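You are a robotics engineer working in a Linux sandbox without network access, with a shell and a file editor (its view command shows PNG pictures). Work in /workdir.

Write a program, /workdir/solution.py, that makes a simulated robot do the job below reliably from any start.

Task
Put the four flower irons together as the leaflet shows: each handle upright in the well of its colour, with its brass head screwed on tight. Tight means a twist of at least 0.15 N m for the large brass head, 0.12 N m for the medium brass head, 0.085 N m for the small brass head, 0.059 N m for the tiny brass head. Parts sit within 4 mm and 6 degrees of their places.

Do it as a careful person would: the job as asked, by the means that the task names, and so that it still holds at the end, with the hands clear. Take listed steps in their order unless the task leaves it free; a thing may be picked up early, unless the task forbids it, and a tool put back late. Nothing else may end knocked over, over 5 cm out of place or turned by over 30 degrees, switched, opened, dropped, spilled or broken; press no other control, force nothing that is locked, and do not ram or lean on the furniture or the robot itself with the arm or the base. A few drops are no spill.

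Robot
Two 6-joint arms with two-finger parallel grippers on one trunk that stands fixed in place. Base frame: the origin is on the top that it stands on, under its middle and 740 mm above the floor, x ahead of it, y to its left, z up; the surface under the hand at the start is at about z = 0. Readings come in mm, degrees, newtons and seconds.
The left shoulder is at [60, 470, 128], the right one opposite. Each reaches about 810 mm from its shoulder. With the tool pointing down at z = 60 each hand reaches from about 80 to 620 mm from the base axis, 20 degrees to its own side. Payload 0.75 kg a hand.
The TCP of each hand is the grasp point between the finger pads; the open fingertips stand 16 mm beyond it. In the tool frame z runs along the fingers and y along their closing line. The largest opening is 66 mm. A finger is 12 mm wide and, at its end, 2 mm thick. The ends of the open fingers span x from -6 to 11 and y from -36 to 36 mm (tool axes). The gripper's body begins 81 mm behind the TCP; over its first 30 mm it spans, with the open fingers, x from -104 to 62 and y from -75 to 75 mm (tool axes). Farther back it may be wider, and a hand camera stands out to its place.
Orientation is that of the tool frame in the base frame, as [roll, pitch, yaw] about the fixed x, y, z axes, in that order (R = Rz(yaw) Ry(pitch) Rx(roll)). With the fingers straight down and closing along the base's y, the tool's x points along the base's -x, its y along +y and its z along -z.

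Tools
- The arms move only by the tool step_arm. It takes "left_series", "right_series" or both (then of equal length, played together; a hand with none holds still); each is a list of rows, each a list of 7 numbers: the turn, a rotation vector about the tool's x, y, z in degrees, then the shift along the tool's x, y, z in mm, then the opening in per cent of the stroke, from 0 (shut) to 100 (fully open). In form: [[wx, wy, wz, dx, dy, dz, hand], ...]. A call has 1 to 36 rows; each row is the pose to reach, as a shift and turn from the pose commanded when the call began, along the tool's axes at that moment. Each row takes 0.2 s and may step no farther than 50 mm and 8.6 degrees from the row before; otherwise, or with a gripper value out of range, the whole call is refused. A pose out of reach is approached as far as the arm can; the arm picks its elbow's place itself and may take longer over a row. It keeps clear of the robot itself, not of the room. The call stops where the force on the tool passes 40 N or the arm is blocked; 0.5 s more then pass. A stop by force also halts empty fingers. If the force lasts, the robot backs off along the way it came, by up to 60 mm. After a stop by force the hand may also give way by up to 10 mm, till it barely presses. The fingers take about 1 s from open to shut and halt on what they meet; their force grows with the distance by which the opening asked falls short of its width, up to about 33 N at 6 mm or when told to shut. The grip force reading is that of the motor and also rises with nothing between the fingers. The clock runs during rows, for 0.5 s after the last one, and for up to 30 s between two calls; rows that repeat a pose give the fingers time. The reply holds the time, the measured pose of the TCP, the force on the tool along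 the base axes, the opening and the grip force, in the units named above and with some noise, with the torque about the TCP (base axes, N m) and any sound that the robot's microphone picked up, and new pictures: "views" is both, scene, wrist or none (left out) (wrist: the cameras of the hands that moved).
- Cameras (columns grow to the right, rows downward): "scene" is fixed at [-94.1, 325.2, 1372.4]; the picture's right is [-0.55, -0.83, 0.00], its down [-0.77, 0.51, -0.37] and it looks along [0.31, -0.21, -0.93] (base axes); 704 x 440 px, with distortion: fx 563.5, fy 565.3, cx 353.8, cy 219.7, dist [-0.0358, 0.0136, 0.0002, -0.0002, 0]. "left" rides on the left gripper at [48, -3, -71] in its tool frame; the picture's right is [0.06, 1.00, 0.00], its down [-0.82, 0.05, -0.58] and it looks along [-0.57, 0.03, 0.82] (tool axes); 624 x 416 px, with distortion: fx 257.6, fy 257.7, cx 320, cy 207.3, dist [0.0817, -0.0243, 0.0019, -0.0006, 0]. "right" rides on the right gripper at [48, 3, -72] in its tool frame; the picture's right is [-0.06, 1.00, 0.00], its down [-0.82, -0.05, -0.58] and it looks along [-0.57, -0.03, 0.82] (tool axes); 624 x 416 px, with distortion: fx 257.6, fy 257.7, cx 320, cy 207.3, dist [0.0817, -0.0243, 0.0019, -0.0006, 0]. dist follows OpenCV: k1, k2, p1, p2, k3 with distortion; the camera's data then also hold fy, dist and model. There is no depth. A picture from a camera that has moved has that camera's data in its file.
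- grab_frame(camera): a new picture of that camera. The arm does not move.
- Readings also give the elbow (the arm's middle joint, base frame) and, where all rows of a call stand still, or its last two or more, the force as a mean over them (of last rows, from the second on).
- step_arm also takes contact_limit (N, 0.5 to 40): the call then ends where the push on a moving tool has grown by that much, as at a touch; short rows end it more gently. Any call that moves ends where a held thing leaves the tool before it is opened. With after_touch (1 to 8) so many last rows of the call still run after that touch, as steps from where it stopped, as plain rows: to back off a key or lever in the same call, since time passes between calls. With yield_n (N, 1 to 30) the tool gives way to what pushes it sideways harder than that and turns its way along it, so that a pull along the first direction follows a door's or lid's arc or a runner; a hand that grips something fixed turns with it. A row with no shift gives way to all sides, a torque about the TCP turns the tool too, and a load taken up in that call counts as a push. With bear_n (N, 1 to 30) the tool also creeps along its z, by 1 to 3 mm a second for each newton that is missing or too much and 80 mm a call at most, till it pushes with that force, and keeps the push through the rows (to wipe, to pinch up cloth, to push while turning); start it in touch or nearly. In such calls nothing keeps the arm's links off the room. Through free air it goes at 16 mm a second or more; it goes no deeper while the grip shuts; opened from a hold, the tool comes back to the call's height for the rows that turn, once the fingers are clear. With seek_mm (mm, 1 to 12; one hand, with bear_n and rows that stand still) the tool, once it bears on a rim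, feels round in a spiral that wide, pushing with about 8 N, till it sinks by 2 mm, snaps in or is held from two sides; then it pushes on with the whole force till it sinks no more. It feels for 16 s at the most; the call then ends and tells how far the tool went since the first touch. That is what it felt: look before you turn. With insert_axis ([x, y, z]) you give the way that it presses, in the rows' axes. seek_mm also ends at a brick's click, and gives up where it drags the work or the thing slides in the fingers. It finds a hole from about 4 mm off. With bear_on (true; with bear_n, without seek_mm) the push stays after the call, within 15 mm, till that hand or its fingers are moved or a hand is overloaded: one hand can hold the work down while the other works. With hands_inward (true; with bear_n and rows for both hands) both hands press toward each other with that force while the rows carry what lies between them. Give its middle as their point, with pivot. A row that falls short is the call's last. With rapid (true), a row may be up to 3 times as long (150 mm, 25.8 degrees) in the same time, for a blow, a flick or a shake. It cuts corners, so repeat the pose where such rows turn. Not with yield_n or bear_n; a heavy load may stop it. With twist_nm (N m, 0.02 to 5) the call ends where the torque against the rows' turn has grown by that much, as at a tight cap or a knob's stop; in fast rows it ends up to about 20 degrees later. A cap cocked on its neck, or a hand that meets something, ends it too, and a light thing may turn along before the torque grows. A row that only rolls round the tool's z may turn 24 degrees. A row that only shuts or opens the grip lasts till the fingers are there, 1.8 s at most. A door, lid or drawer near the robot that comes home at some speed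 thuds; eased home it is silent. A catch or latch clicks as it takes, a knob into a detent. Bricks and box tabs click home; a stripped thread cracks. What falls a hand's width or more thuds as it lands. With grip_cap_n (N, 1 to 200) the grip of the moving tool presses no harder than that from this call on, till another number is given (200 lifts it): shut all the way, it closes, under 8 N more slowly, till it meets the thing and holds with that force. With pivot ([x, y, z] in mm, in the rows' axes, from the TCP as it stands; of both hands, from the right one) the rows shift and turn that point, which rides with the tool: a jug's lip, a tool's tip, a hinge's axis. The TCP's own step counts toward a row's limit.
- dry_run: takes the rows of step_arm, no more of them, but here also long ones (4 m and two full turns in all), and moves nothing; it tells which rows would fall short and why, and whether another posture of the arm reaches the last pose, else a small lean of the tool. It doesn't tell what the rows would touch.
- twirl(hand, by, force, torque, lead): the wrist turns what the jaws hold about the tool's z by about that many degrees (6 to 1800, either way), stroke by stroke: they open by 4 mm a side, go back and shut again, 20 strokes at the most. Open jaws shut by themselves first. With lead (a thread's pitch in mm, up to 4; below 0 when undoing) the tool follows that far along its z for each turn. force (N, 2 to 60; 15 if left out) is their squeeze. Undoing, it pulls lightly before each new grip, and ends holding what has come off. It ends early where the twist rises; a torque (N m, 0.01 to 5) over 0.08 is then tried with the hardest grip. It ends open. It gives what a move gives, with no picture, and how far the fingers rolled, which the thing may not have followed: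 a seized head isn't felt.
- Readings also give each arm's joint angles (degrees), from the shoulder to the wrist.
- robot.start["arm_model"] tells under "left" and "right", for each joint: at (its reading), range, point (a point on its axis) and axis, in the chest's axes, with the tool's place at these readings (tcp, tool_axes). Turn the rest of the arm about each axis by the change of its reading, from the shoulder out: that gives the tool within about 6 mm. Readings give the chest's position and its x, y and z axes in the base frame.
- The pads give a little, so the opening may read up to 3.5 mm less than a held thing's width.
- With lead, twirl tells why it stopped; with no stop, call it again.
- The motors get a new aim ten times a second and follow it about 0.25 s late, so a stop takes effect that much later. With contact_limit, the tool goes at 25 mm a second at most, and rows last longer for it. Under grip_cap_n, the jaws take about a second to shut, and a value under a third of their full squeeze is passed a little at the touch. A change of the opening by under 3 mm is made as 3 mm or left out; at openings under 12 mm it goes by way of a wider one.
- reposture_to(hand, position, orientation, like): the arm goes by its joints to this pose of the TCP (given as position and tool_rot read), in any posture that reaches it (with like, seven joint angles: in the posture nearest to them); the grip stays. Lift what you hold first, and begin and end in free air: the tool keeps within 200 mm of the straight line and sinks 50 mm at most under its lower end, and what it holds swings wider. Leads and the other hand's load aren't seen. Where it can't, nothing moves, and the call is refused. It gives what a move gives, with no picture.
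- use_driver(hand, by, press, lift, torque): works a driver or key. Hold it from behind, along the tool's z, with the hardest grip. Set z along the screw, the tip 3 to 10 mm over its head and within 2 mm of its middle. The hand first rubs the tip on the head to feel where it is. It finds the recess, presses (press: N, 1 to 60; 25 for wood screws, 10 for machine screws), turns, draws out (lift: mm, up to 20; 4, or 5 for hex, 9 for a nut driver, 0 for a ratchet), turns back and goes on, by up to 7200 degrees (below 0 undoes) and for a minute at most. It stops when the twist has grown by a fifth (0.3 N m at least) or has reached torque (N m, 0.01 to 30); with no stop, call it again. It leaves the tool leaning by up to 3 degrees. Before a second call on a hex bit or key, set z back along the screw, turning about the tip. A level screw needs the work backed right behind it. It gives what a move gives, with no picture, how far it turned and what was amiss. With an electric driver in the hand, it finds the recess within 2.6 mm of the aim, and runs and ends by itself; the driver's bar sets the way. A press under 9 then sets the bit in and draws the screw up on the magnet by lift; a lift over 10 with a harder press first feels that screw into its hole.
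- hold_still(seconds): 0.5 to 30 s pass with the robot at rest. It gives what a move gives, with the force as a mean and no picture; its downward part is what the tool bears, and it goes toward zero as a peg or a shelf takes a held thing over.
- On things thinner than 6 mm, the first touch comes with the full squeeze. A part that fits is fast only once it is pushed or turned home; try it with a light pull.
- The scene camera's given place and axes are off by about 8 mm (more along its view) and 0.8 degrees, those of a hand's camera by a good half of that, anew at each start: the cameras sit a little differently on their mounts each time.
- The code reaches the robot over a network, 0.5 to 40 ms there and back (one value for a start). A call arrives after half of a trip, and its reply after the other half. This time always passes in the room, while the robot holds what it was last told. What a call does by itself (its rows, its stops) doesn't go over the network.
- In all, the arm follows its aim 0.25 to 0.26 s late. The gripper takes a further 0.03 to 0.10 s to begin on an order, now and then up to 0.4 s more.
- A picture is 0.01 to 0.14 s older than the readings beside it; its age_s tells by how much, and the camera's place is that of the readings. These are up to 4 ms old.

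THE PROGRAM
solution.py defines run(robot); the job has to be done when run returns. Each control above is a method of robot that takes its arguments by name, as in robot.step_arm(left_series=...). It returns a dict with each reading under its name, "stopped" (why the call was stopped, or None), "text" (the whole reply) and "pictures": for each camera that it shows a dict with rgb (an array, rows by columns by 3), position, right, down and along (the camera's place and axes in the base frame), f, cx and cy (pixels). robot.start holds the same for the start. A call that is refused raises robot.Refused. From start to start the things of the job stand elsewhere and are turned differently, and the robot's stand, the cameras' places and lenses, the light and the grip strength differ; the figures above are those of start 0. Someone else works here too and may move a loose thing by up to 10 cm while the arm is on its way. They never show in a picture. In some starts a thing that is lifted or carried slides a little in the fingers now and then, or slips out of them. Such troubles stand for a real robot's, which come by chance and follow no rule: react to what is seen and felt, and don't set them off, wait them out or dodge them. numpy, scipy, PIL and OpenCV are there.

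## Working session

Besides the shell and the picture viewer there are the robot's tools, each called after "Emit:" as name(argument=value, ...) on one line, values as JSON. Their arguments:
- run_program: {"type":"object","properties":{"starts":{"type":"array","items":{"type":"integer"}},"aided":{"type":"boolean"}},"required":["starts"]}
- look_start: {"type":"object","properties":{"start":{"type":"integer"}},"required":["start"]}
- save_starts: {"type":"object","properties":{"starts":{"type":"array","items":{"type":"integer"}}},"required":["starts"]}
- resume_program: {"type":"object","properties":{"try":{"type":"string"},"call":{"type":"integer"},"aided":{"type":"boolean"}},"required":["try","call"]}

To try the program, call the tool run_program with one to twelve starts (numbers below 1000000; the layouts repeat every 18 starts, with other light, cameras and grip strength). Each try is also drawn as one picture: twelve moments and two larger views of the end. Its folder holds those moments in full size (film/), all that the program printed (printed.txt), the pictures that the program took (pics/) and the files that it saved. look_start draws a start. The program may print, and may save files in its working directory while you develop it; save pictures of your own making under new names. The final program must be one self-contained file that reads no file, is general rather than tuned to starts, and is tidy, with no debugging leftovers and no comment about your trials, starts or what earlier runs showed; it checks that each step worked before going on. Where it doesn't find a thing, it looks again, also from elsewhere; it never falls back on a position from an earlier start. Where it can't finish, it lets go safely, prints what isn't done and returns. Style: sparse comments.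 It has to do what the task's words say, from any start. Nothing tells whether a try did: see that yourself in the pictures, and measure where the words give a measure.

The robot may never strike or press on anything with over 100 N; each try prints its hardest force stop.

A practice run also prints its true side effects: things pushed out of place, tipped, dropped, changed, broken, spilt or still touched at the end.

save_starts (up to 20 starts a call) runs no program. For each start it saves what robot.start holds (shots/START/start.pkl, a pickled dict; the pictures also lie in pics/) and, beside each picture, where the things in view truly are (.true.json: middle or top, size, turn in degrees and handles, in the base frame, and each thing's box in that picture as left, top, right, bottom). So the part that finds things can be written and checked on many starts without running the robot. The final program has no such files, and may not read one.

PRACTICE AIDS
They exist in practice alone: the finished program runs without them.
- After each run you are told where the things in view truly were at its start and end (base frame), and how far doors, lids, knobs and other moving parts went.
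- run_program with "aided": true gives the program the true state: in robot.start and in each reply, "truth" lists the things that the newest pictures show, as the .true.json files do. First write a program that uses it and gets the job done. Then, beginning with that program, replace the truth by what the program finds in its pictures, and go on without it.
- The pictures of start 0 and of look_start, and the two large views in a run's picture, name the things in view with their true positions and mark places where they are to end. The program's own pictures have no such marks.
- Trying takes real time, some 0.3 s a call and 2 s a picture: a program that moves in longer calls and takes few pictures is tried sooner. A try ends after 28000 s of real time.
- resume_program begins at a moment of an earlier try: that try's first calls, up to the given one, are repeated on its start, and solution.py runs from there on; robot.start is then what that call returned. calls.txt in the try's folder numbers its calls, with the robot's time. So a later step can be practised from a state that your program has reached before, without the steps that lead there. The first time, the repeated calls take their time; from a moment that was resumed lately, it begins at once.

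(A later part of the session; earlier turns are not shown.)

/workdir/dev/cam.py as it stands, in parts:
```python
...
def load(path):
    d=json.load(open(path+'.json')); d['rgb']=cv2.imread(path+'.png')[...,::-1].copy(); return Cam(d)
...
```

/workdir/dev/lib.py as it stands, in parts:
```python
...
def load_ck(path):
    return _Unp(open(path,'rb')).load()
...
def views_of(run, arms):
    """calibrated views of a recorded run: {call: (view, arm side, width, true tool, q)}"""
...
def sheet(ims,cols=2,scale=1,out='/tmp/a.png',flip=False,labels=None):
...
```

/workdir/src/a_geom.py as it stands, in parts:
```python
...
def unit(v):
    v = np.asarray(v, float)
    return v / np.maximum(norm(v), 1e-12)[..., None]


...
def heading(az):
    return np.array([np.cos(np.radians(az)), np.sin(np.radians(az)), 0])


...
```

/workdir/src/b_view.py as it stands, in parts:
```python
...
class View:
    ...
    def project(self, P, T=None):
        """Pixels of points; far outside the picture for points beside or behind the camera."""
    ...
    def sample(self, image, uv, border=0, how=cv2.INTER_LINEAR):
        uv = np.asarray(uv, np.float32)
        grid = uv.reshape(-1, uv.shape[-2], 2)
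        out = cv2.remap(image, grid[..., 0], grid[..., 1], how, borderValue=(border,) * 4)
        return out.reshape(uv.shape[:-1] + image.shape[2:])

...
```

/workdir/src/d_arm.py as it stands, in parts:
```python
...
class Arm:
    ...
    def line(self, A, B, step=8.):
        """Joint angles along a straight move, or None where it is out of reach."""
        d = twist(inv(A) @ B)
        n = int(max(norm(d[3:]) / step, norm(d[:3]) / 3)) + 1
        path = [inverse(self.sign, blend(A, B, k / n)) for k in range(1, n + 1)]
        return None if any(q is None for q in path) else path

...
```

```bash
cd /workdir && cat src/b_view.py src/c_stand.py
```

```text
# ---------------------------------------------------------------- pictures

class View:
    """A picture with its lens and the camera's pose."""

    def __init__(self, picture):
        self.rgb = np.asarray(picture['rgb'])[..., :3]
        self.smooth = cv2.GaussianBlur(self.rgb.astype(np.float32), (0, 0), 0.7)
        u, _, vt = np.linalg.svd(np.array([picture[k] for k in ('right', 'down', 'along')], float).T)
        self.T = self.reported = pose(u @ vt, picture['position'])
        self.K = np.array([[picture['f'], 0, picture['cx']],
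                           [0, picture.get('fy', picture['f']), picture['cy']], [0, 0, 1.]])
        self.dist = np.array(picture.get('dist', np.zeros(5)), float)
        self.hidden = np.zeros(self.rgb.shape[:2], np.uint8)

    @property
    def eye(self):
        return self.T[:3, 3]

    def project(self, P, T=None):
        """Pixels of points; far outside the picture for points beside or behind the camera."""
        T = self.T if T is None else T
        c = (np.asarray(P, float) - T[:3, 3]) @ T[:3, :3]
        ahead = c[..., 2] > 0.45 * norm(c)
        depth = np.where(ahead, c[..., 2], 1e9)
        x, y = c[..., 0] / depth, c[..., 1] / depth
        r2 = x * x + y * y
        k1, k2, p1, p2, k3 = self.dist
        g = 1 + r2 * (k1 + r2 * (k2 + r2 * k3))
        uv = np.stack([x * g + 2 * p1 * x * y + p2 * (r2 + 2 * x * x),
                       y * g + p1 * (r2 + 2 * y * y) + 2 * p2 * x * y], -1)
        return np.where(ahead[..., None], uv * self.K[[0, 1], [0, 1]] + self.K[:2, 2], -1000.)

    def rays(self, uv):
        uv = np.asarray(uv, float)
        flat = cv2.undistortPointsIter(uv.reshape(-1, 1, 2), self.K, self.dist, None, None, (3, 20, 1e-7))
        d = np.concatenate([flat.reshape(uv.shape), np.ones(uv.shape[:-1] + (1,))], -1)
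        return unit(d) @ self.T[:3, :3].T

    def at_height(self, uv, z):
        d = self.rays(uv)
        return self.eye + d * ((z - self.eye[2]) / np.minimum(d[..., 2], -1e-3))[..., None]

    def sample(self, image, uv, border=0, how=cv2.INTER_LINEAR):
        uv = np.asarray(uv, np.float32)
        grid = uv.reshape(-1, uv.shape[-2], 2)
        out = cv2.remap(image, grid[..., 0], grid[..., 1], how, borderValue=(border,) * 4)
        return out.reshape(uv.shape[:-1] + image.shape[2:])

    def blind(self, uv):
        return self.sample(self.hidden, uv, 1, cv2.INTER_NEAREST) > 0

    def profiles(self, P, tangent, outward, reach, T=None):
        """Colours along short lines across the model's edges at the points P."""
        uv = self.project(P, T)
        t = unit(self.project(P + 0.1 * tangent, T) - uv)
        n = np.stack([t[:, 1], -t[:, 0]], 1)
        n *= np.sign(np.sum((self.project(P + 0.1 * outward, T) - uv) * n, 1))[:, None]
        steps = np.arange(-reach - 1, reach + 1.01, 0.5)
        line = uv[:, None] + steps[:, None] * n[:, None]
        return uv, n, steps, self.sample(self.smooth, line, how=cv2.INTER_CUBIC), ~self.blind(line).any(1)


def peaks(strength, steps):
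    """Place and height of each row's highest inner peak."""
    inner = strength[:, 1:-1]
    top = (inner >= strength[:, :-2]) & (inner >= strength[:, 2:])
    i = np.where(top, inner, -1e9).argmax(1) + 1
    a, b, c = (strength[np.arange(len(i)), i + k] for k in (-1, 0, 1))
    shift = np.clip(0.5 * (a - c) / np.minimum(a - 2 * b + c, -1e-6), -0.5, 0.5)
    return steps[i] + shift * (steps[1] - steps[0]), np.where(top.any(1), b, 0)


def dark_parts(view):
    """The black robot parts in a picture."""
    f = cv2.GaussianBlur(view.smooth, (0, 0), 1.0)
    v = f.max(-1)
    dark = (v < 0.36 * np.percentile(v, 80)) & (abs(f[..., 0] - f[..., 2]) < 15)
    dark = cv2.morphologyEx(dark.astype(np.uint8), cv2.MORPH_OPEN, np.ones((5, 5), np.uint8))
    _, labels, stats, _ = cv2.connectedComponentsWithStats(dark)
    large = stats[:, 4] > 3000
    large[0] = False
    return cv2.dilate(large[labels].astype(np.uint8), np.ones((9, 9), np.uint8))


# ------------------------------------------------- the stand, and calibration

STAND_SIZE, WELL_PITCH, WELL_RADIUS = np.array([70., 270., 49.]), 66., 14.45
WELLS = np.array([[0, (1.5 - k) * WELL_PITCH, STAND_SIZE[2]] for k in range(4)])


def box_edges(size, holes, radius):
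    """Points, tangents, outward normals and kinds (0 rim, 1 top edge, 2 foot) of a drilled box."""
    w, l, h = size
    rows = [(c + radius * heading(a), heading(a + 90), heading(a), 0) for c in holes for a in range(0, 360, 12)]
    for s in (-1, 1):
        rows += [([s * w / 2, t * l, h], Y, s * X, 1) for t in np.linspace(-0.48, 0.48, 40)]
        rows += [([t * w, s * l / 2, h], X, s * Y, 1) for t in np.linspace(-0.42, 0.42, 10)]
    return [np.array(column, float) for column in zip(*rows)]


STAND_EDGES = box_edges(STAND_SIZE, WELLS, WELL_RADIUS)


def wood_score(view):
    f = view.smooth
    warm = np.clip((f[..., 0] - f[..., 2] - 15) / 40, 0, 1)
    light = np.clip((f[..., 0] / np.percentile(f[..., 0], 97) - 0.35) / 0.2, 0, 1)
    return np.where(view.hidden > 0, 0, 2 * warm * light - 1).astype(np.float32)


def match_box(view, size, holes, radius, centre, span, yaws, scales):
    """Best match of a drilled box's top in the picture: score, pose and apparent scale."""
    res, half = 2., size[1] / 2 + 36
    grid = np.arange(-span - half, span + half + 0.1, res)
    gx, gy = np.meshgrid(centre[0] + grid, centre[1] + grid, indexing='ij')
    plan = view.sample(wood_score(view), view.project(np.stack([gx, gy, np.full(gx.shape, size[2])], -1)))
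    tx, ty = np.meshgrid(*[np.arange(-half, half + 0.1, res)] * 2, indexing='ij')
    best = (-np.inf,)
    for yaw in yaws:
        for scale in scales:
            c, s = heading(yaw)[:2] / scale
            u, v = tx * c + ty * s, ty * c - tx * s
            out = np.maximum(abs(u) - size[0] / 2, abs(v) - size[1] / 2)
            template = np.where(out < 0, 1., np.where(out < 10, -0.5, 0))
            for hole in holes:
                template[np.hypot(u - hole[0], v - hole[1]) < radius] = -4
            score = cv2.matchTemplate(plan, template.astype(np.float32), cv2.TM_CCORR)
            score *= res ** 2 / (scale * size[0] * size[1])
            i, j = np.unravel_index(score.argmax(), score.shape)
            if score[i, j] > best[0]:
                best = (score[i, j], pose(turn(yaw * Z), [gx[i, j] + half, gy[i, j] + half, 0]), scale)
    return best


def box_edge_points(view, edges, T, reach):
    """Where the box's edges lie in the picture; T is the camera in the box's frame."""
    P, tangent, outward, kind = edges
    uv, n, steps, colours, ok = view.profiles(P, tangent, outward, reach, T)
    g = colours[:, 2:] - colours[:, :-2]
    bright, cool = g[..., 0] + g[..., 1], g[..., 2] - g[..., 0]
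    facing = np.sum((T[:3, 3] - P) * outward, 1) / norm(T[:3, 3] - P)
    strength = np.where((kind == 0)[:, None], bright, np.where((facing > 0)[:, None], -bright, cool))
    offset, height = peaks(strength, steps[1:-1])
    ok &= (height > 6) & ((kind == 0) | (facing < -0.005) | (facing > 0.07))
    return ok, uv + offset[:, None] * n, n


def sight_stand(view, centre, span):
    """The camera's pose in the stand's frame, with its weight matrix; None if not seen well."""
    score, place, scale = match_box(view, STAND_SIZE, WELLS, WELL_RADIUS, centre, span,
                                    range(-12, 13, 3), (0.9, 0.95, 1, 1.05, 1.1))
    if score < 0.3:
        return None
    marks = np.array([[u, v, STAND_SIZE[2]] for u in (-35, 35) for v in (-100, -33, 33, 100)])
    target = view.project(apply(place, marks * [scale, scale, 1]))
    seen = target[:, 0] > -999
    T0 = inv(place) @ view.T
    x = least_squares(lambda v: np.r_[(view.project(marks, T0 @ nudge(v)) - target)[seen].ravel(),
                                      0.5 * v[:3], 0.1 * v[3:]], np.zeros(6)).x
    T = T0 @ nudge(x)
    for reach in (10, 8, 6, 4, 3, 2, 2):
        ok, found, n = box_edge_points(view, STAND_EDGES, T, reach)
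        if ok.sum() < 70:
            return None

        def misfit(v):
            return np.sum((view.project(STAND_EDGES[0][ok], T @ nudge(v)) - found[ok]) * n[ok], 1)

        fit = least_squares(lambda v: np.r_[misfit(v), 0.02 * v[:3]], np.zeros(6), loss='cauchy', f_scale=reach / 4)
        T = T @ nudge(fit.x)
    r, J = jacobian(misfit, np.zeros(6))
    good = abs(r + J @ np.zeros(6)) < 0.6
    if good.sum() < 70 or good.mean() < 0.7:
        return None
    spread = np.linalg.inv(J[good].T @ J[good] / 0.45 ** 2 + 1e-4 * np.eye(6)) + np.diag([0.04] * 3 + [0.2] * 3) ** 2
    return T, np.linalg.cholesky(np.linalg.inv(spread)).T


JOINT_SPREAD = np.array([1., 0.7, 0.7, 2.5, 2.5, 3.])
MOUNT_SPREAD = np.array([0.4, 0.4, 0.4, 5., 5., 5.])


def calibrate(arms, stand):
    """Fits each arm's joint offsets and camera mount, and the stand's place, to all sightings."""

    def misfit(x):
        place = inv(pose(turn(x[2] * Z), [x[0], x[1], 0]))
        out = [x[2:3] / 3]
        for arm, v in zip(arms, x[3:].reshape(-1, 12)):
            out += [v[:6] / JOINT_SPREAD, v[6:] / MOUNT_SPREAD]
            for q, camera, T, weight in arm.sightings:
                model = place @ forward(arm.sign, q + v[:6]) @ camera @ nudge(v[6:])
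                out.append(weight @ twist(inv(T) @ model))
        return np.concatenate(out)

    x = np.concatenate([stand[:2, 3], [azimuth(stand[:, 0])]] + [np.r_[a.offsets, a.mount_error] for a in arms])
    for _ in range(5):
        r, J = jacobian(misfit, x, 1e-3)
        w = 1 / np.sqrt(1 + (r / 3) ** 2) ** (0.5 if _ < 2 else 1)
        x = x - np.linalg.lstsq(J * w[:, None], r * w, rcond=None)[0]
    for arm, v in zip(arms, x[3:].reshape(-1, 12)):
        arm.offsets, arm.mount_error = v[:6], v[6:]
    dbg('calibrated', x[:3], 'rms', np.sqrt(np.mean(r ** 2)), 'max', abs(r).max(), *x[3:].reshape(-1, 12))  #DBG
    calibrate.cov = np.linalg.inv(J.T @ J)  #DBG
    return pose(turn(x[2] * Z), [x[0], x[1], 0])
```

```bash
cd /workdir && cat src/d_arm.py dev/build.sh dev/dbghead.py dev/dbgtail.py dev/expcal.py dev/lib.py dev/mont.py
```

```text
# -------------------------------------------------------------------- arms

FULL_OPENING = 66.
JOINT_PLAY = np.array([0.22, 0.5, 0.25, 0.1, 0.08, 0.25])


class Arm:
    """One arm: its true pose, and moves that make up for the joints' sag and friction."""

    def __init__(self, robot, side, latest):
        self.robot, self.side, self.latest = robot, side, latest
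        self.sign = 1 if side == 'right' else -1
        self.offsets, self.mount_error, self.sightings = np.zeros(6), np.zeros(6), []
        self.sag = np.zeros(6)
        self.aim, self.opening = self.reported, FULL_OPENING
        self.mount = inv(self.reported) @ View(robot.start['pictures'][side]).reported

    def reading(self, name):
        return np.array(self.latest[f'{self.side}_{name}'], float)

    @property
    def reported(self):
        return pose(Rotation.from_euler('xyz', self.reading('tool_rot'), degrees=True).as_matrix(),
                    self.reading('position'))

    @property
    def motors(self):
        return np.delete(self.reading('joint angles'), 2)

    @property
    def q(self):
        return self.motors + self.offsets

    @property
    def correction(self):
        return forward(self.sign, self.q) @ inv(forward(self.sign, self.motors))

    @property
    def T(self):
        return self.correction @ self.reported

    @property
    def width(self):
        return float(self.reading('width'))

    @property
    def camera(self):
        """The camera's true pose in the tool frame."""
        return self.mount @ nudge(self.mount_error)

    def call(self, tool, **arguments):
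        reply = getattr(self.robot, tool)(**arguments)
        self.latest.update(reply)
        return reply

    def play(self, aims, **options):
        """Sends poses as rows. Returns why it stopped, or None."""
        for first in range(0, len(aims), 36):
            part, before = aims[first:first + 36], self.motors
            rows = [[*map(float, twist(inv(self.aim) @ T)), 100 * self.opening / FULL_OPENING] for T in part]
            reply = self.call('step_arm', **{self.side + '_series': rows}, **options)
            self.aim = part[-1]
            dbg('  ', self.side, len(rows), 'rows', 'at', self.T[:3, 3], 'lag', (self.reported - self.aim)[:3, 3], 'F', self.reading('wrist_force'), 'w', self.width, self.latest[self.side + '_grasp_force'], 't', reply['t'], reply['stopped'] or '', options or '')  #DBG
            if reply['stopped'] or norm(self.reported[:3, 3] - self.aim[:3, 3]) > 45:
                dbg(reply['text'])  #DBG
                self.aim = self.reported
                return reply['stopped'] or 'fell short'
            self.learn_sag(before)

    def learn_sag(self, before):
        aimed = inverse(self.sign, self.aim)
        if aimed is not None:
            lead, moved = aimed - self.motors, self.motors - before
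            sag = np.where(abs(moved) > 0.15, lead - np.sign(moved) * JOINT_PLAY,
                           np.clip(self.sag, lead - JOINT_PLAY, lead + JOINT_PLAY))
            self.sag = np.clip(sag, -2.5, 2.5)

    def follow(self, path, speed=1., rest=0, **options):
        """Moves through true joint angles, leading each joint by its sag and friction."""
        aimed = inverse(self.sign, self.aim)
        last = self.q
        lead = self.sag if aimed is None else aimed - self.motors
        aims = [self.aim]
        for q in path:
            lead = np.where(abs(q - last) > 0.1, self.sag + np.sign(q - last) * JOINT_PLAY, lead)
            last = np.where(abs(q - last) > 0.1, q, last)
            aims.append(forward(self.sign, np.clip(q - self.offsets + lead, JOINT_LOW + 0.5, JOINT_HIGH - 0.5)))
        cost = np.cumsum([0] + [max(norm(d[3:]) / 40, norm(d[:3]) / 7.5, 1e-6) / speed
                                for d in (twist(inv(a) @ b) for a, b in zip(aims, aims[1:]))])
        marks = np.interp(np.linspace(0, cost[-1], int(np.ceil(cost[-1])) + 1)[1:], cost, np.arange(len(aims)))
        index = np.minimum(marks.astype(int), len(aims) - 2)
        rows = [blend(aims[i], aims[i + 1], m - i) for i, m in zip(index, marks)]
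        return self.play(rows + rows[-1:] * rest, **options)

    def line(self, A, B, step=8.):
        """Joint angles along a straight move, or None where it is out of reach."""
        d = twist(inv(A) @ B)
        n = int(max(norm(d[3:]) / step, norm(d[:3]) / 3)) + 1
        path = [inverse(self.sign, blend(A, B, k / n)) for k in range(1, n + 1)]
        return None if any(q is None for q in path) else path

    def move(self, T, speed=0.5, **options):
        path = self.line(self.T, T)
        if path is None:
            raise Trouble('out of reach')
        return self.follow(path, speed, **options)

    def steer(self, point, target):
        """Shifts a point of the tool across its z with the wrist alone, whose friction is least."""
        q = self.q
        _, J = jacobian(lambda v: apply(forward(self.sign, q + np.r_[0, 0, 0, v, 0]), point), np.zeros(2))
        change = np.linalg.solve(J.T @ J + 0.3 * np.eye(2), J.T @ (target - apply(self.T, point)))
        aimed = inverse(self.sign, self.aim)
        self.play([forward(self.sign, aimed + np.r_[0, 0, 0, np.clip(change, -2, 2), 0])] * 2)

    def settle(self, T, point=np.zeros(3), across=1., along=2., tilt=1.5, tries=8):
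        """Corrects until the tool's point lies where it would at T. Returns whether it does."""
        target = apply(T, point)
        for k in range(tries + 1):
            now = self.T
            miss = (target - apply(now, point)) @ now[:3, :3]
            coarse = abs(miss[2]) > along or norm(miss[:2]) > 4 or norm(rotvec(now[:3, :3].T @ T[:3, :3])) > tilt
            dbg('     settle', miss, rotvec(now[:3, :3].T @ T[:3, :3]))  #DBG
            if not coarse and norm(miss[:2]) <= across:
                return True
            if k < tries and coarse:
                self.move(T, 0.25)
            elif k < tries:
                self.steer(point, target)
        return False

    def grip(self, opening, force=None):
        self.opening = float(np.clip(opening, 0, FULL_OPENING))
        options = {} if force is None else {'grip_cap_n': force}
        self.play([self.aim] * 3, **options)

    def look(self):
        view = View(self.robot.grab_frame(camera=self.side)['pictures'][self.side])
        view.T = self.correction @ view.reported @ nudge(self.mount_error)
        view.tool = view.T @ inv(self.camera)
        view.hidden = dark_parts(view)
        return view

#!/bin/bash
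# usage: build.sh main.py
cd /workdir
cat src/a_geom.py dev/dbghead.py dev/dbgtail.py $(ls src/[b-y]_*.py) "$@" > solution.py
python3 -m py_compile solution.py
import pickle, os, time
np.set_printoptions(precision=2, suppress=True, linewidth=200)
_DBG = None
def dbg(*a):
    if _DBG: print(*a, file=_DBG, flush=True)
    elif os.environ.get('DBG'): print(*a)
def dbg_open():
    global _DBG
    _DBG = open('dbg.txt', 'w')

class Recorder:
    def __init__(self, robot):
        self._r = robot; self.start = robot.start; self.Refused = robot.Refused; self.n = 0; self.truth = {}
        self._f = open('rec.pkl', 'wb'); self._keep('start', {}, robot.start)
    def _keep(self, name, kw, r):
        for t in r.get('truth', []) or []: self.truth[t['name']] = t
        pickle.dump((self.n, name, kw, r), self._f); self._f.flush()
    def __getattr__(self, name):
        def f(**kw):
            self.n += 1
            r = getattr(self._r, name)(**kw); self._keep(name, kw, r)
            if name == 'grab_frame': dbg('   [call %d picture %s]' % (self.n, kw))
            return r
        return f
    def __reduce__(self): return (_the_robot, ())
_ROBOT = None
def _the_robot(): return _ROBOT
class _Unp(pickle.Unpickler):
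    def find_class(self, m, n):
        return globals()[n] if n in globals() and m.split('.')[0] not in ('numpy', 'scipy', 'builtins') else super().find_class(m, n)
def checkpoint(name, obj):
    import types, sys
    mod = types.ModuleType('ckpt'); sys.modules['ckpt'] = mod
    for k, v in list(globals().items()):
        if (isinstance(v, type) or k == '_the_robot') and getattr(v, '__module__', None) in (__name__, 'ckpt', 'builtins') and k[0] != '_' or k == '_the_robot':
            v.__module__ = 'ckpt'; setattr(mod, k, v)
    pickle.dump((obj, _ROBOT.n, _ROBOT.truth), open('ck_%s_%d.pkl' % (name, _ROBOT.n), 'wb')); dbg('=== checkpoint', name, 'call', _ROBOT.n)
def restore(path):
    obj, n, truth = _Unp(open(path, 'rb')).load(); _ROBOT.n = n; _ROBOT.truth = truth
    return obj
def wrap(robot):
    global _ROBOT
    dbg_open(); _ROBOT = Recorder(robot)
    return _ROBOT

def jline(a, q):
    q0 = a.q; n = int(abs(q - q0).max() / 2) + 1
    return [q0 + (q - q0) * k / n for k in range(1, n + 1)]
def jgo(a, T, rest=1, speed=1):
    q = inverse(a.sign, T); assert q is not None, T
    return a.follow(jline(a, q), speed, rest)
def TP(p, az=0, pitch=0, spin=0): return pose(tool_axes(az, pitch, spin), p)
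def quickcal(robot, S):
    latest = dict(robot.start); latest.pop('pictures')
    arms = [Arm(robot, s, latest) for s in ('left', 'right')]
    stand = pose(p=[*S, 0])
    for a in arms: jgo(a, TP([300, -430 * a.sign, 250]))
    for a in arms:
        for az, pitch, spin, d in ((0, -10, 0, 230), (0, 30, 0, 210), (45, -20, 0, 200), (45, 40, 0, 230), (90, -15, 0, 220), (90, 30, 20, 230), (-35, 0, 0, 220), (20, 20, -35, 190), (130, -10, 0, 220)):
            R = tool_axes(a.sign * az, pitch, a.sign * spin)
            c = apply(stand, [0, 0, 49]) - d * (R @ unit([-.33, 0, .94]))
            T = pose(R, c - R @ a.mount[:3, 3]); q = inverse(a.sign, T)
            if q is None or q[4] > 122 or T[2, 3] < 110: dbg('skip', az, pitch); continue
            jgo(a, T, rest=2); v = a.look()
            s = sight_stand(v, stand[:2, 3], 26)
            if s: a.sightings.append((a.motors, inv(forward(a.sign, a.motors)) @ v.reported, *s))
            else: dbg('no sight')
        jgo(a, TP([300, -430 * a.sign, 250]))
    stand = calibrate(arms, stand)
    return arms, stand
import glob, os
_here=os.path.dirname(os.path.abspath(__file__))
for _f in ['/workdir/src/a_geom.py','/workdir/dev/dbghead.py']+sorted(glob.glob('/workdir/src/[b-y]_*.py')):
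    exec(compile(open(_f).read(),_f,'exec'))
exec(compile(open('/workdir/dev/dbgtail.py').read(),'dbgtail','exec'))
def records(run):
    out=[]
    with open(run+'/rec.pkl','rb') as f:
        while True:
            try: out.append(pickle.load(f))
            except EOFError: return out
def load_ck(path):
    return _Unp(open(path,'rb')).load()
class FakeRobot:
    def grab_frame(self,camera): return self.reply
def views_of(run, arms):
    """calibrated views of a recorded run: {call: (view, arm side, width, true tool, q)}"""
    out={}; fr=FakeRobot()
    for n,name,kw,r in records(run):
        if name=='grab_frame':
            if kw['camera']=='scene': out[n]=View(r['pictures']['scene']); continue
            a=arms[kw['camera']=='right']; a.robot=fr; fr.reply=r; v=a.look(); v.side=a.side; v.width=a.width; v.tools=[b.T for b in arms]; v.truth={t['name']:t for t in r.get('truth',[]) or []}; out[n]=v
        elif 'left_position' in r: arms[0].latest.update(r)
    return out
def sheet(ims,cols=2,scale=1,out='/tmp/a.png',flip=False,labels=None):
    o=[]
    for k,im in enumerate(ims):
        im=np.ascontiguousarray(im[::-1,::-1] if flip else im).astype(np.uint8)
        if im.ndim==2: im=np.dstack([im]*3)
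        im=cv2.resize(im,None,fx=scale,fy=scale,interpolation=cv2.INTER_CUBIC if scale>1 else cv2.INTER_AREA)
        if labels: cv2.putText(im,str(labels[k]),(3,13),0,.45,(255,255,0),1)
        o.append(im)
    h=max(i.shape[0] for i in o); w=max(i.shape[1] for i in o)
    W=np.zeros((h*((len(o)+cols-1)//cols),w*cols,3),np.uint8)
    for k,i in enumerate(o): W[h*(k//cols):h*(k//cols)+i.shape[0],w*(k%cols):w*(k%cols)+i.shape[1]]=i
    cv2.imwrite(out,W[...,::-1])
import sys,cv2,numpy as np
# usage: mont.py out cols scale rot files...
out,cols,sc,rot=sys.argv[1],int(sys.argv[2]),float(sys.argv[3]),int(sys.argv[4])
ims=[]
for f in sys.argv[5:]:
    crop=None
    if '@' in f: f,c=f.split('@'); crop=[int(x) for x in c.split(',')]
    im=cv2.imread(f)
    if crop: im=im[crop[1]:crop[3],crop[0]:crop[2]]
    if rot: im=im[::-1,::-1]
    im=cv2.resize(im,None,fx=sc,fy=sc,interpolation=cv2.INTER_CUBIC if sc>1 else cv2.INTER_AREA)
    cv2.putText(im,f.split('/')[-1][:-4],(3,12),0,0.45,(0,255,255),1)
    ims.append(im)
h=max(i.shape[0] for i in ims); w=max(i.shape[1] for i in ims)
W=np.zeros((h*((len(ims)+cols-1)//cols),w*cols,3),np.uint8)
for k,i in enumerate(ims): W[h*(k//cols):h*(k//cols)+i.shape[0],w*(k%cols):w*(k%cols)+i.shape[1]]=i
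cv2.imwrite(out,W)
```

View /workdir/start0/pics/000_scene.png

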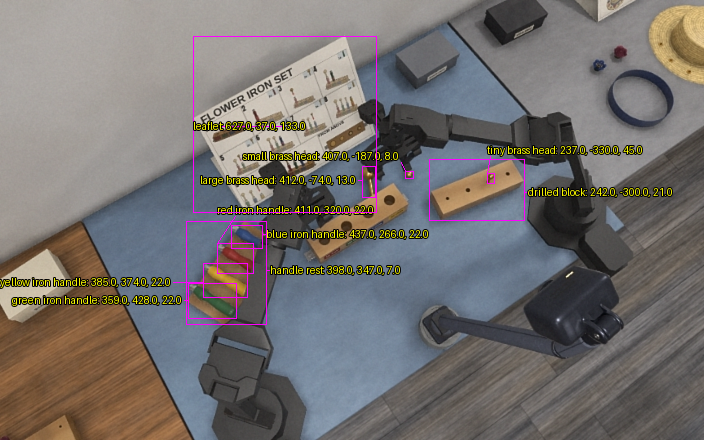

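```bash
cd /workdir && cat dev/e1.py && cat shots/0/pics/*scene*.true.json | head -c 3000; ls runs/007_start0 runs/007_start0/pics | head -80; cat runs/007_start0/calls.txt | head -90
```

```text
def run(robot):
    robot = wrap(robot)
    arms, stand = quickcal(robot, (340, 20)); L, R = arms
    checkpoint('cal', (arms, stand))
    V = {}
    for a in arms:
        jgo(a, TP([200, -200 * a.sign, 120], 90 * a.sign + 10 * a.sign, 0))
        for w in (66, 44, 22, 0):
            a.grip(w); V[a.side, 'w', w] = (a.look(), a.width)
        a.grip(66); jgo(a, TP([300, -430 * a.sign, 250]))
    # the right gripper as the left camera sees it
    jgo(L, TP([250, 170, 190], -90, 55))
    for spin in (0, 90, 180):
        jgo(R, TP([250, -100, 120], 90, 0, 0) @ nudge([0, 0, spin - 90, 0, 0, 0]), rest=2); V['g', spin] = (L.look(), R.T, R.q)
    jgo(R, TP([300, -430, 250]))
    for k, (p, az, pitch) in enumerate((([411, 320, 130], 26, -20), ([411, 320, 90], 26, -30), ([380, 320, 110], 116, 0), ([411, 360, 110], -64, 0), ([500, 360, 120], -140, 10))):
        jgo(L, TP(p, az, pitch), rest=2); V['h', k] = L.look()
    for k, (p, az, pitch) in enumerate((([430, -367, 70], 0, -15), ([416, -367, 70], -23, -30), ([400, -180, 70], 73, -20), ([430, -90, 100], 65, -20), ([230, -330, 120], 0, 0), ([225, -330, 100], 0, 30))):
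        jgo(R, shifted(R.T, 80 * Z)); jgo(R, TP(np.add(p, 80 * Z), az, pitch)); R.move(TP(p, az, pitch), rest=2); V['b', k] = R.look()
    for k in range(3):
        T = shifted(R.T, [15, 0, 20]); R.move(T); R.settle(T, across=.4, along=1)
    checkpoint('pics', V)
{"time_s": 0.0, "things": [{"name": "red iron handle", "centre": [411.0, 320.0, 22.0], "size": [28.0, 28.0, 132.0], "yaw": -64.0, "tilt": 90, "foot_top_z": [4.0, 39.0], "box": [217, 243, 253, 273]}, {"name": "green iron handle", "centre": [359.0, 428.0, 22.0], "size": [28.0, 28.0, 132.0], "yaw": -64.0, "tilt": 90, "foot_top_z": [4.0, 39.0], "box": [188, 283, 236, 318]}, {"name": "blue iron handle", "centre": [437.0, 266.0, 22.0], "size": [28.0, 28.0, 132.0], "yaw": -64.0, "tilt": 90, "foot_top_z": [4.0, 39.0], "box": [231, 225, 262, 248]}, {"name": "yellow iron handle", "centre": [385.0, 374.0, 22.0], "size": [28.0, 28.0, 132.0], "yaw": -64.0, "tilt": 90, "foot_top_z": [4.0, 39.0], "box": [203, 263, 247, 297]}, {"name": "large brass head", "centre": [412.0, -74.0, 13.0], "size": [38.0, 38.0, 96.0], "yaw": 155.0, "tilt": 79, "foot_top_z": [-15.0, 41.0], "box": [362, 166, 375, 197]}, {"name": "medium brass head", "centre": [416.0, -367.0, 10.0], "size": [28.0, 28.0, 86.0], "yaw": 67.0, "tilt": 81, "foot_top_z": [-11.0, 30.0]}, {"name": "small brass head", "centre": [407.0, -187.0, 8.0], "size": [22.0, 22.0, 80.0], "yaw": -17.0, "tilt": 83, "foot_top_z": [-8.0, 23.0], "box": [405, 171, 413, 178]}, {"name": "tiny brass head", "centre": [237.0, -330.0, 45.0], "size": [16.0, 16.0, 74.0], "yaw": -100.0, "tilt": 0, "foot_top_z": [8.0, 82.0], "box": [487, 173, 494, 183]}, {"name": "drilled block", "centre": [242.0, -300.0, 21.0], "size": [240.0, 70.0, 42.0], "yaw": -100.0, "tilt": 0, "foot_top_z": [0.0, 42.0], "box": [429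, 159, 524, 220]}, {"name": "leaflet", "centre": [627.0, 37.0, 133.0], "size": [420.0, 193.0, 265.0], "yaw": -89.0, "tilt": 0, "foot_top_z": [0.0, 265.0], "box": [193, 36, 376, 212]}, {"name": "handle rest", "centre": [398.0, 347.0, 7.0], "size": [250.0, 120.0, 13.0], "yaw": -64.0, "tilt": 0, "foot_top_z": [0.0, 14.0], "box": [186, 221, 266, 324]}]}runs/007_start0:
calls.txt
ck_cal_24.pkl
dbg.txt
film
film.png
pics
printed.txt
rec.pkl
solution.py

runs/007_start0/pics:
000_left.json
000_left.png
000_right.json
000_right.png
000_scene.json
000_scene.png
005_left.json
005_left.png
007_left.json
007_left.png
009_left.json
009_left.png
012_left.json
012_left.png
014_left.json
014_left.png
017_left.json
017_left.png
021_right.json
021_right.png
023_right.json
023_right.png
025_right.json
025_right.png
028_right.json
028_right.png
033_left.json
033_left.png
035_left.json
035_left.png
037_left.json
037_left.png
040_left.json
040_left.png
046_right.json
046_right.png
049_right.json
049_right.png
051_right.json
051_right.png
053_right.json
053_right.png
061_left.json
061_left.png
063_left.json
063_left.png
066_left.json
066_left.png
070_left.json
070_left.png
072_left.json
072_left.png
074_left.json
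074_left.png
077_left.json
077_left.png
079_left.json
079_left.png
084_right.json
084_right.png
089_right.json
089_right.png
094_right.json
094_right.png
1 2.2 s step_arm
2 4.9 s step_arm
3 8.2 s step_arm
4 8.2 s grab_frame
5 10.7 s step_arm
6 10.7 s grab_frame
7 13.0 s step_arm
8 13.0 s grab_frame
9 17.1 s step_arm
10 17.1 s grab_frame
11 20.8 s step_arm
12 20.8 s grab_frame
13 24.1 s step_arm
14 24.1 s grab_frame
15 28.5 s step_arm
16 32.3 s step_arm
17 32.3 s grab_frame
18 34.8 s step_arm
19 34.8 s grab_frame
20 37.0 s step_arm
21 37.0 s grab_frame
22 39.1 s step_arm
23 39.1 s grab_frame
24 42.6 s step_arm
25 46.3 s step_arm
26 47.4 s step_arm
27 47.4 s grab_frame
28 49.0 s step_arm
29 49.0 s grab_frame
30 50.3 s step_arm
31 50.3 s grab_frame
32 51.8 s step_arm
33 51.8 s grab_frame
34 53.8 s step_arm
35 57.3 s step_arm
36 60.8 s step_arm
37 61.9 s step_arm
38 61.9 s grab_frame
39 63.3 s step_arm
40 63.3 s grab_frame
41 64.8 s step_arm
42 64.8 s grab_frame
43 66.3 s step_arm
44 66.3 s grab_frame
45 68.3 s step_arm
46 71.8 s step_arm
47 75.5 s step_arm
48 81.5 s step_arm
49 81.5 s grab_frame
50 85.0 s step_arm
51 85.0 s grab_frame
52 88.5 s step_arm
53 88.5 s grab_frame
54 91.3 s step_arm
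55 96.0 s step_arm
56 96.0 s grab_frame
57 97.4 s step_arm
58 97.4 s grab_frame
59 100.9 s step_arm
60 100.9 s grab_frame
61 106.9 s step_arm
62 106.9 s grab_frame
63 110.0 s step_arm
64 110.0 s grab_frame
65 111.2 s step_arm
66 113.1 s step_arm
67 115.0 s step_arm
68 115.0 s grab_frame
69 116.3 s step_arm
70 117.8 s step_arm
71 119.8 s step_arm
72 119.8 s grab_frame
73 121.1 s step_arm
74 124.4 s step_arm
75 126.3 s step_arm
76 126.3 s grab_frame
77 127.7 s step_arm
```

```bash
cd /workdir && cat > /tmp/t1.py <<'E'
exec(open('/workdir/dev/lib.py').read().replace("os.path.dirname(os.path.abspath(__file__))","'/workdir/dev'"))
(arms,stand),n,truth=load_ck('runs/007_start0/ck_cal_24.pkl')
V=views_of('runs/007_start0',arms)
print(V.keys())
ks=[56,58,60,62,64,68,72,76]
sheet([V[k].rgb for k in ks],2,1,'/tmp/a.png',flip=True,labels=ks)
E
python3 /tmp/t1.py; sed -i "s/^_here=.*$//" dev/lib.py; tail -5 runs/007_start0/printed.txt
```

```text
dict_keys([4, 6, 8, 10, 12, 14, 17, 19, 21, 23, 27, 29, 31, 33, 38, 40, 42, 44, 49, 51, 53, 56, 58, 60, 62, 64, 68, 72, 76])
                                   ^^^^^^^^^^^^^
AssertionError: [[ -0.4   -0.91  -0.14 430.  ]
 [ -0.85   0.42  -0.31 -90.  ]
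 [  0.34   0.    -0.94 180.  ]
 [  0.     0.     0.     1.  ]]
```

View /tmp/a.png

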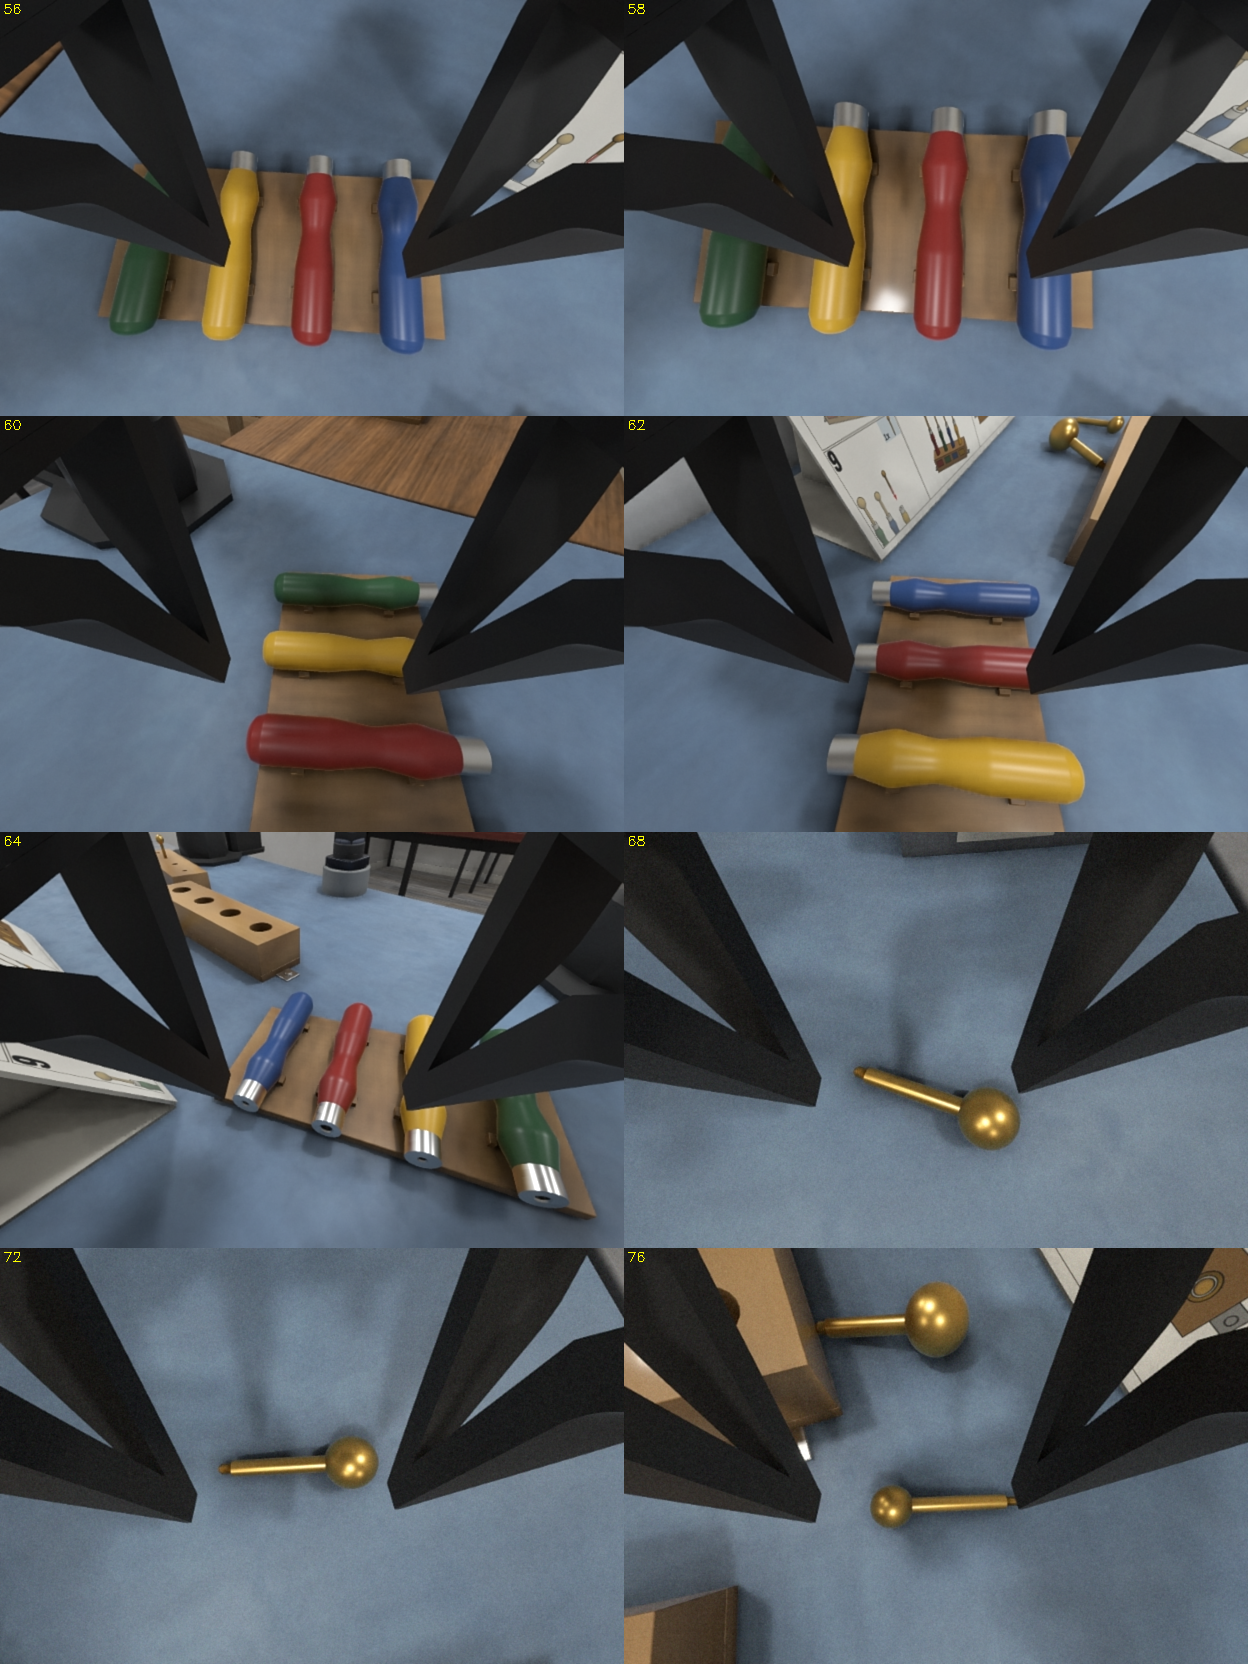

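```bash
cd /workdir && cat > /tmp/t1.py <<'E'
exec(open('/workdir/dev/lib.py').read())
import json
(arms,stand),n,truth=load_ck('runs/007_start0/ck_cal_24.pkl')
V=views_of('runs/007_start0',arms)
tr={t['name']:t for t in json.load(open(glob.glob('shots/0/pics/*scene*.true.json')[0]))['things']}
def rect(v,c,ax,L,W,s=7):
    ax=unit(ax); n=unit(np.cross(ax,v.eye-c))
    a,b=np.meshgrid(np.arange(-L,L,1/s),np.arange(-W,W,1/s))
    im=v.sample(v.rgb,v.project(c+a[...,None]*ax+b[...,None]*n),how=cv2.INTER_CUBIC).copy()
    for k in range(-L//10*10,L,10): cv2.line(im,(int((k+L)*s),0),(int((k+L)*s),12),(255,255,255),1); cv2.putText(im,str(k),(int((k+L)*s)+2,22),0,.4,(255,255,255))
    for k in range(-20,21,2): cv2.line(im,(0,int((k+W)*s)),(20 if k%10==0 else 8,int((k+W)*s)),(255,255,255),1)
    return im
ims=[]
for k,nm in((58,'red'),(60,'red'),(62,'yellow')):
    t=tr[nm+' iron handle']; ims.append(rect(V[k],np.array(t['centre']),heading(t['yaw']+90),80,20))
for k,nm in((72,'medium'),(76,'small'),(76,'large')):
    t=tr[nm+' brass head']; ax=heading(t['yaw'])*np.sin(np.radians(t['tilt']))-Z*np.cos(np.radians(t['tilt']))
    ims.append(rect(V[k],np.array(t['centre']),ax,56,22,10))
sheet(ims,1,1)
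E
python3 /tmp/t1.py
```

```text
(no output)
```

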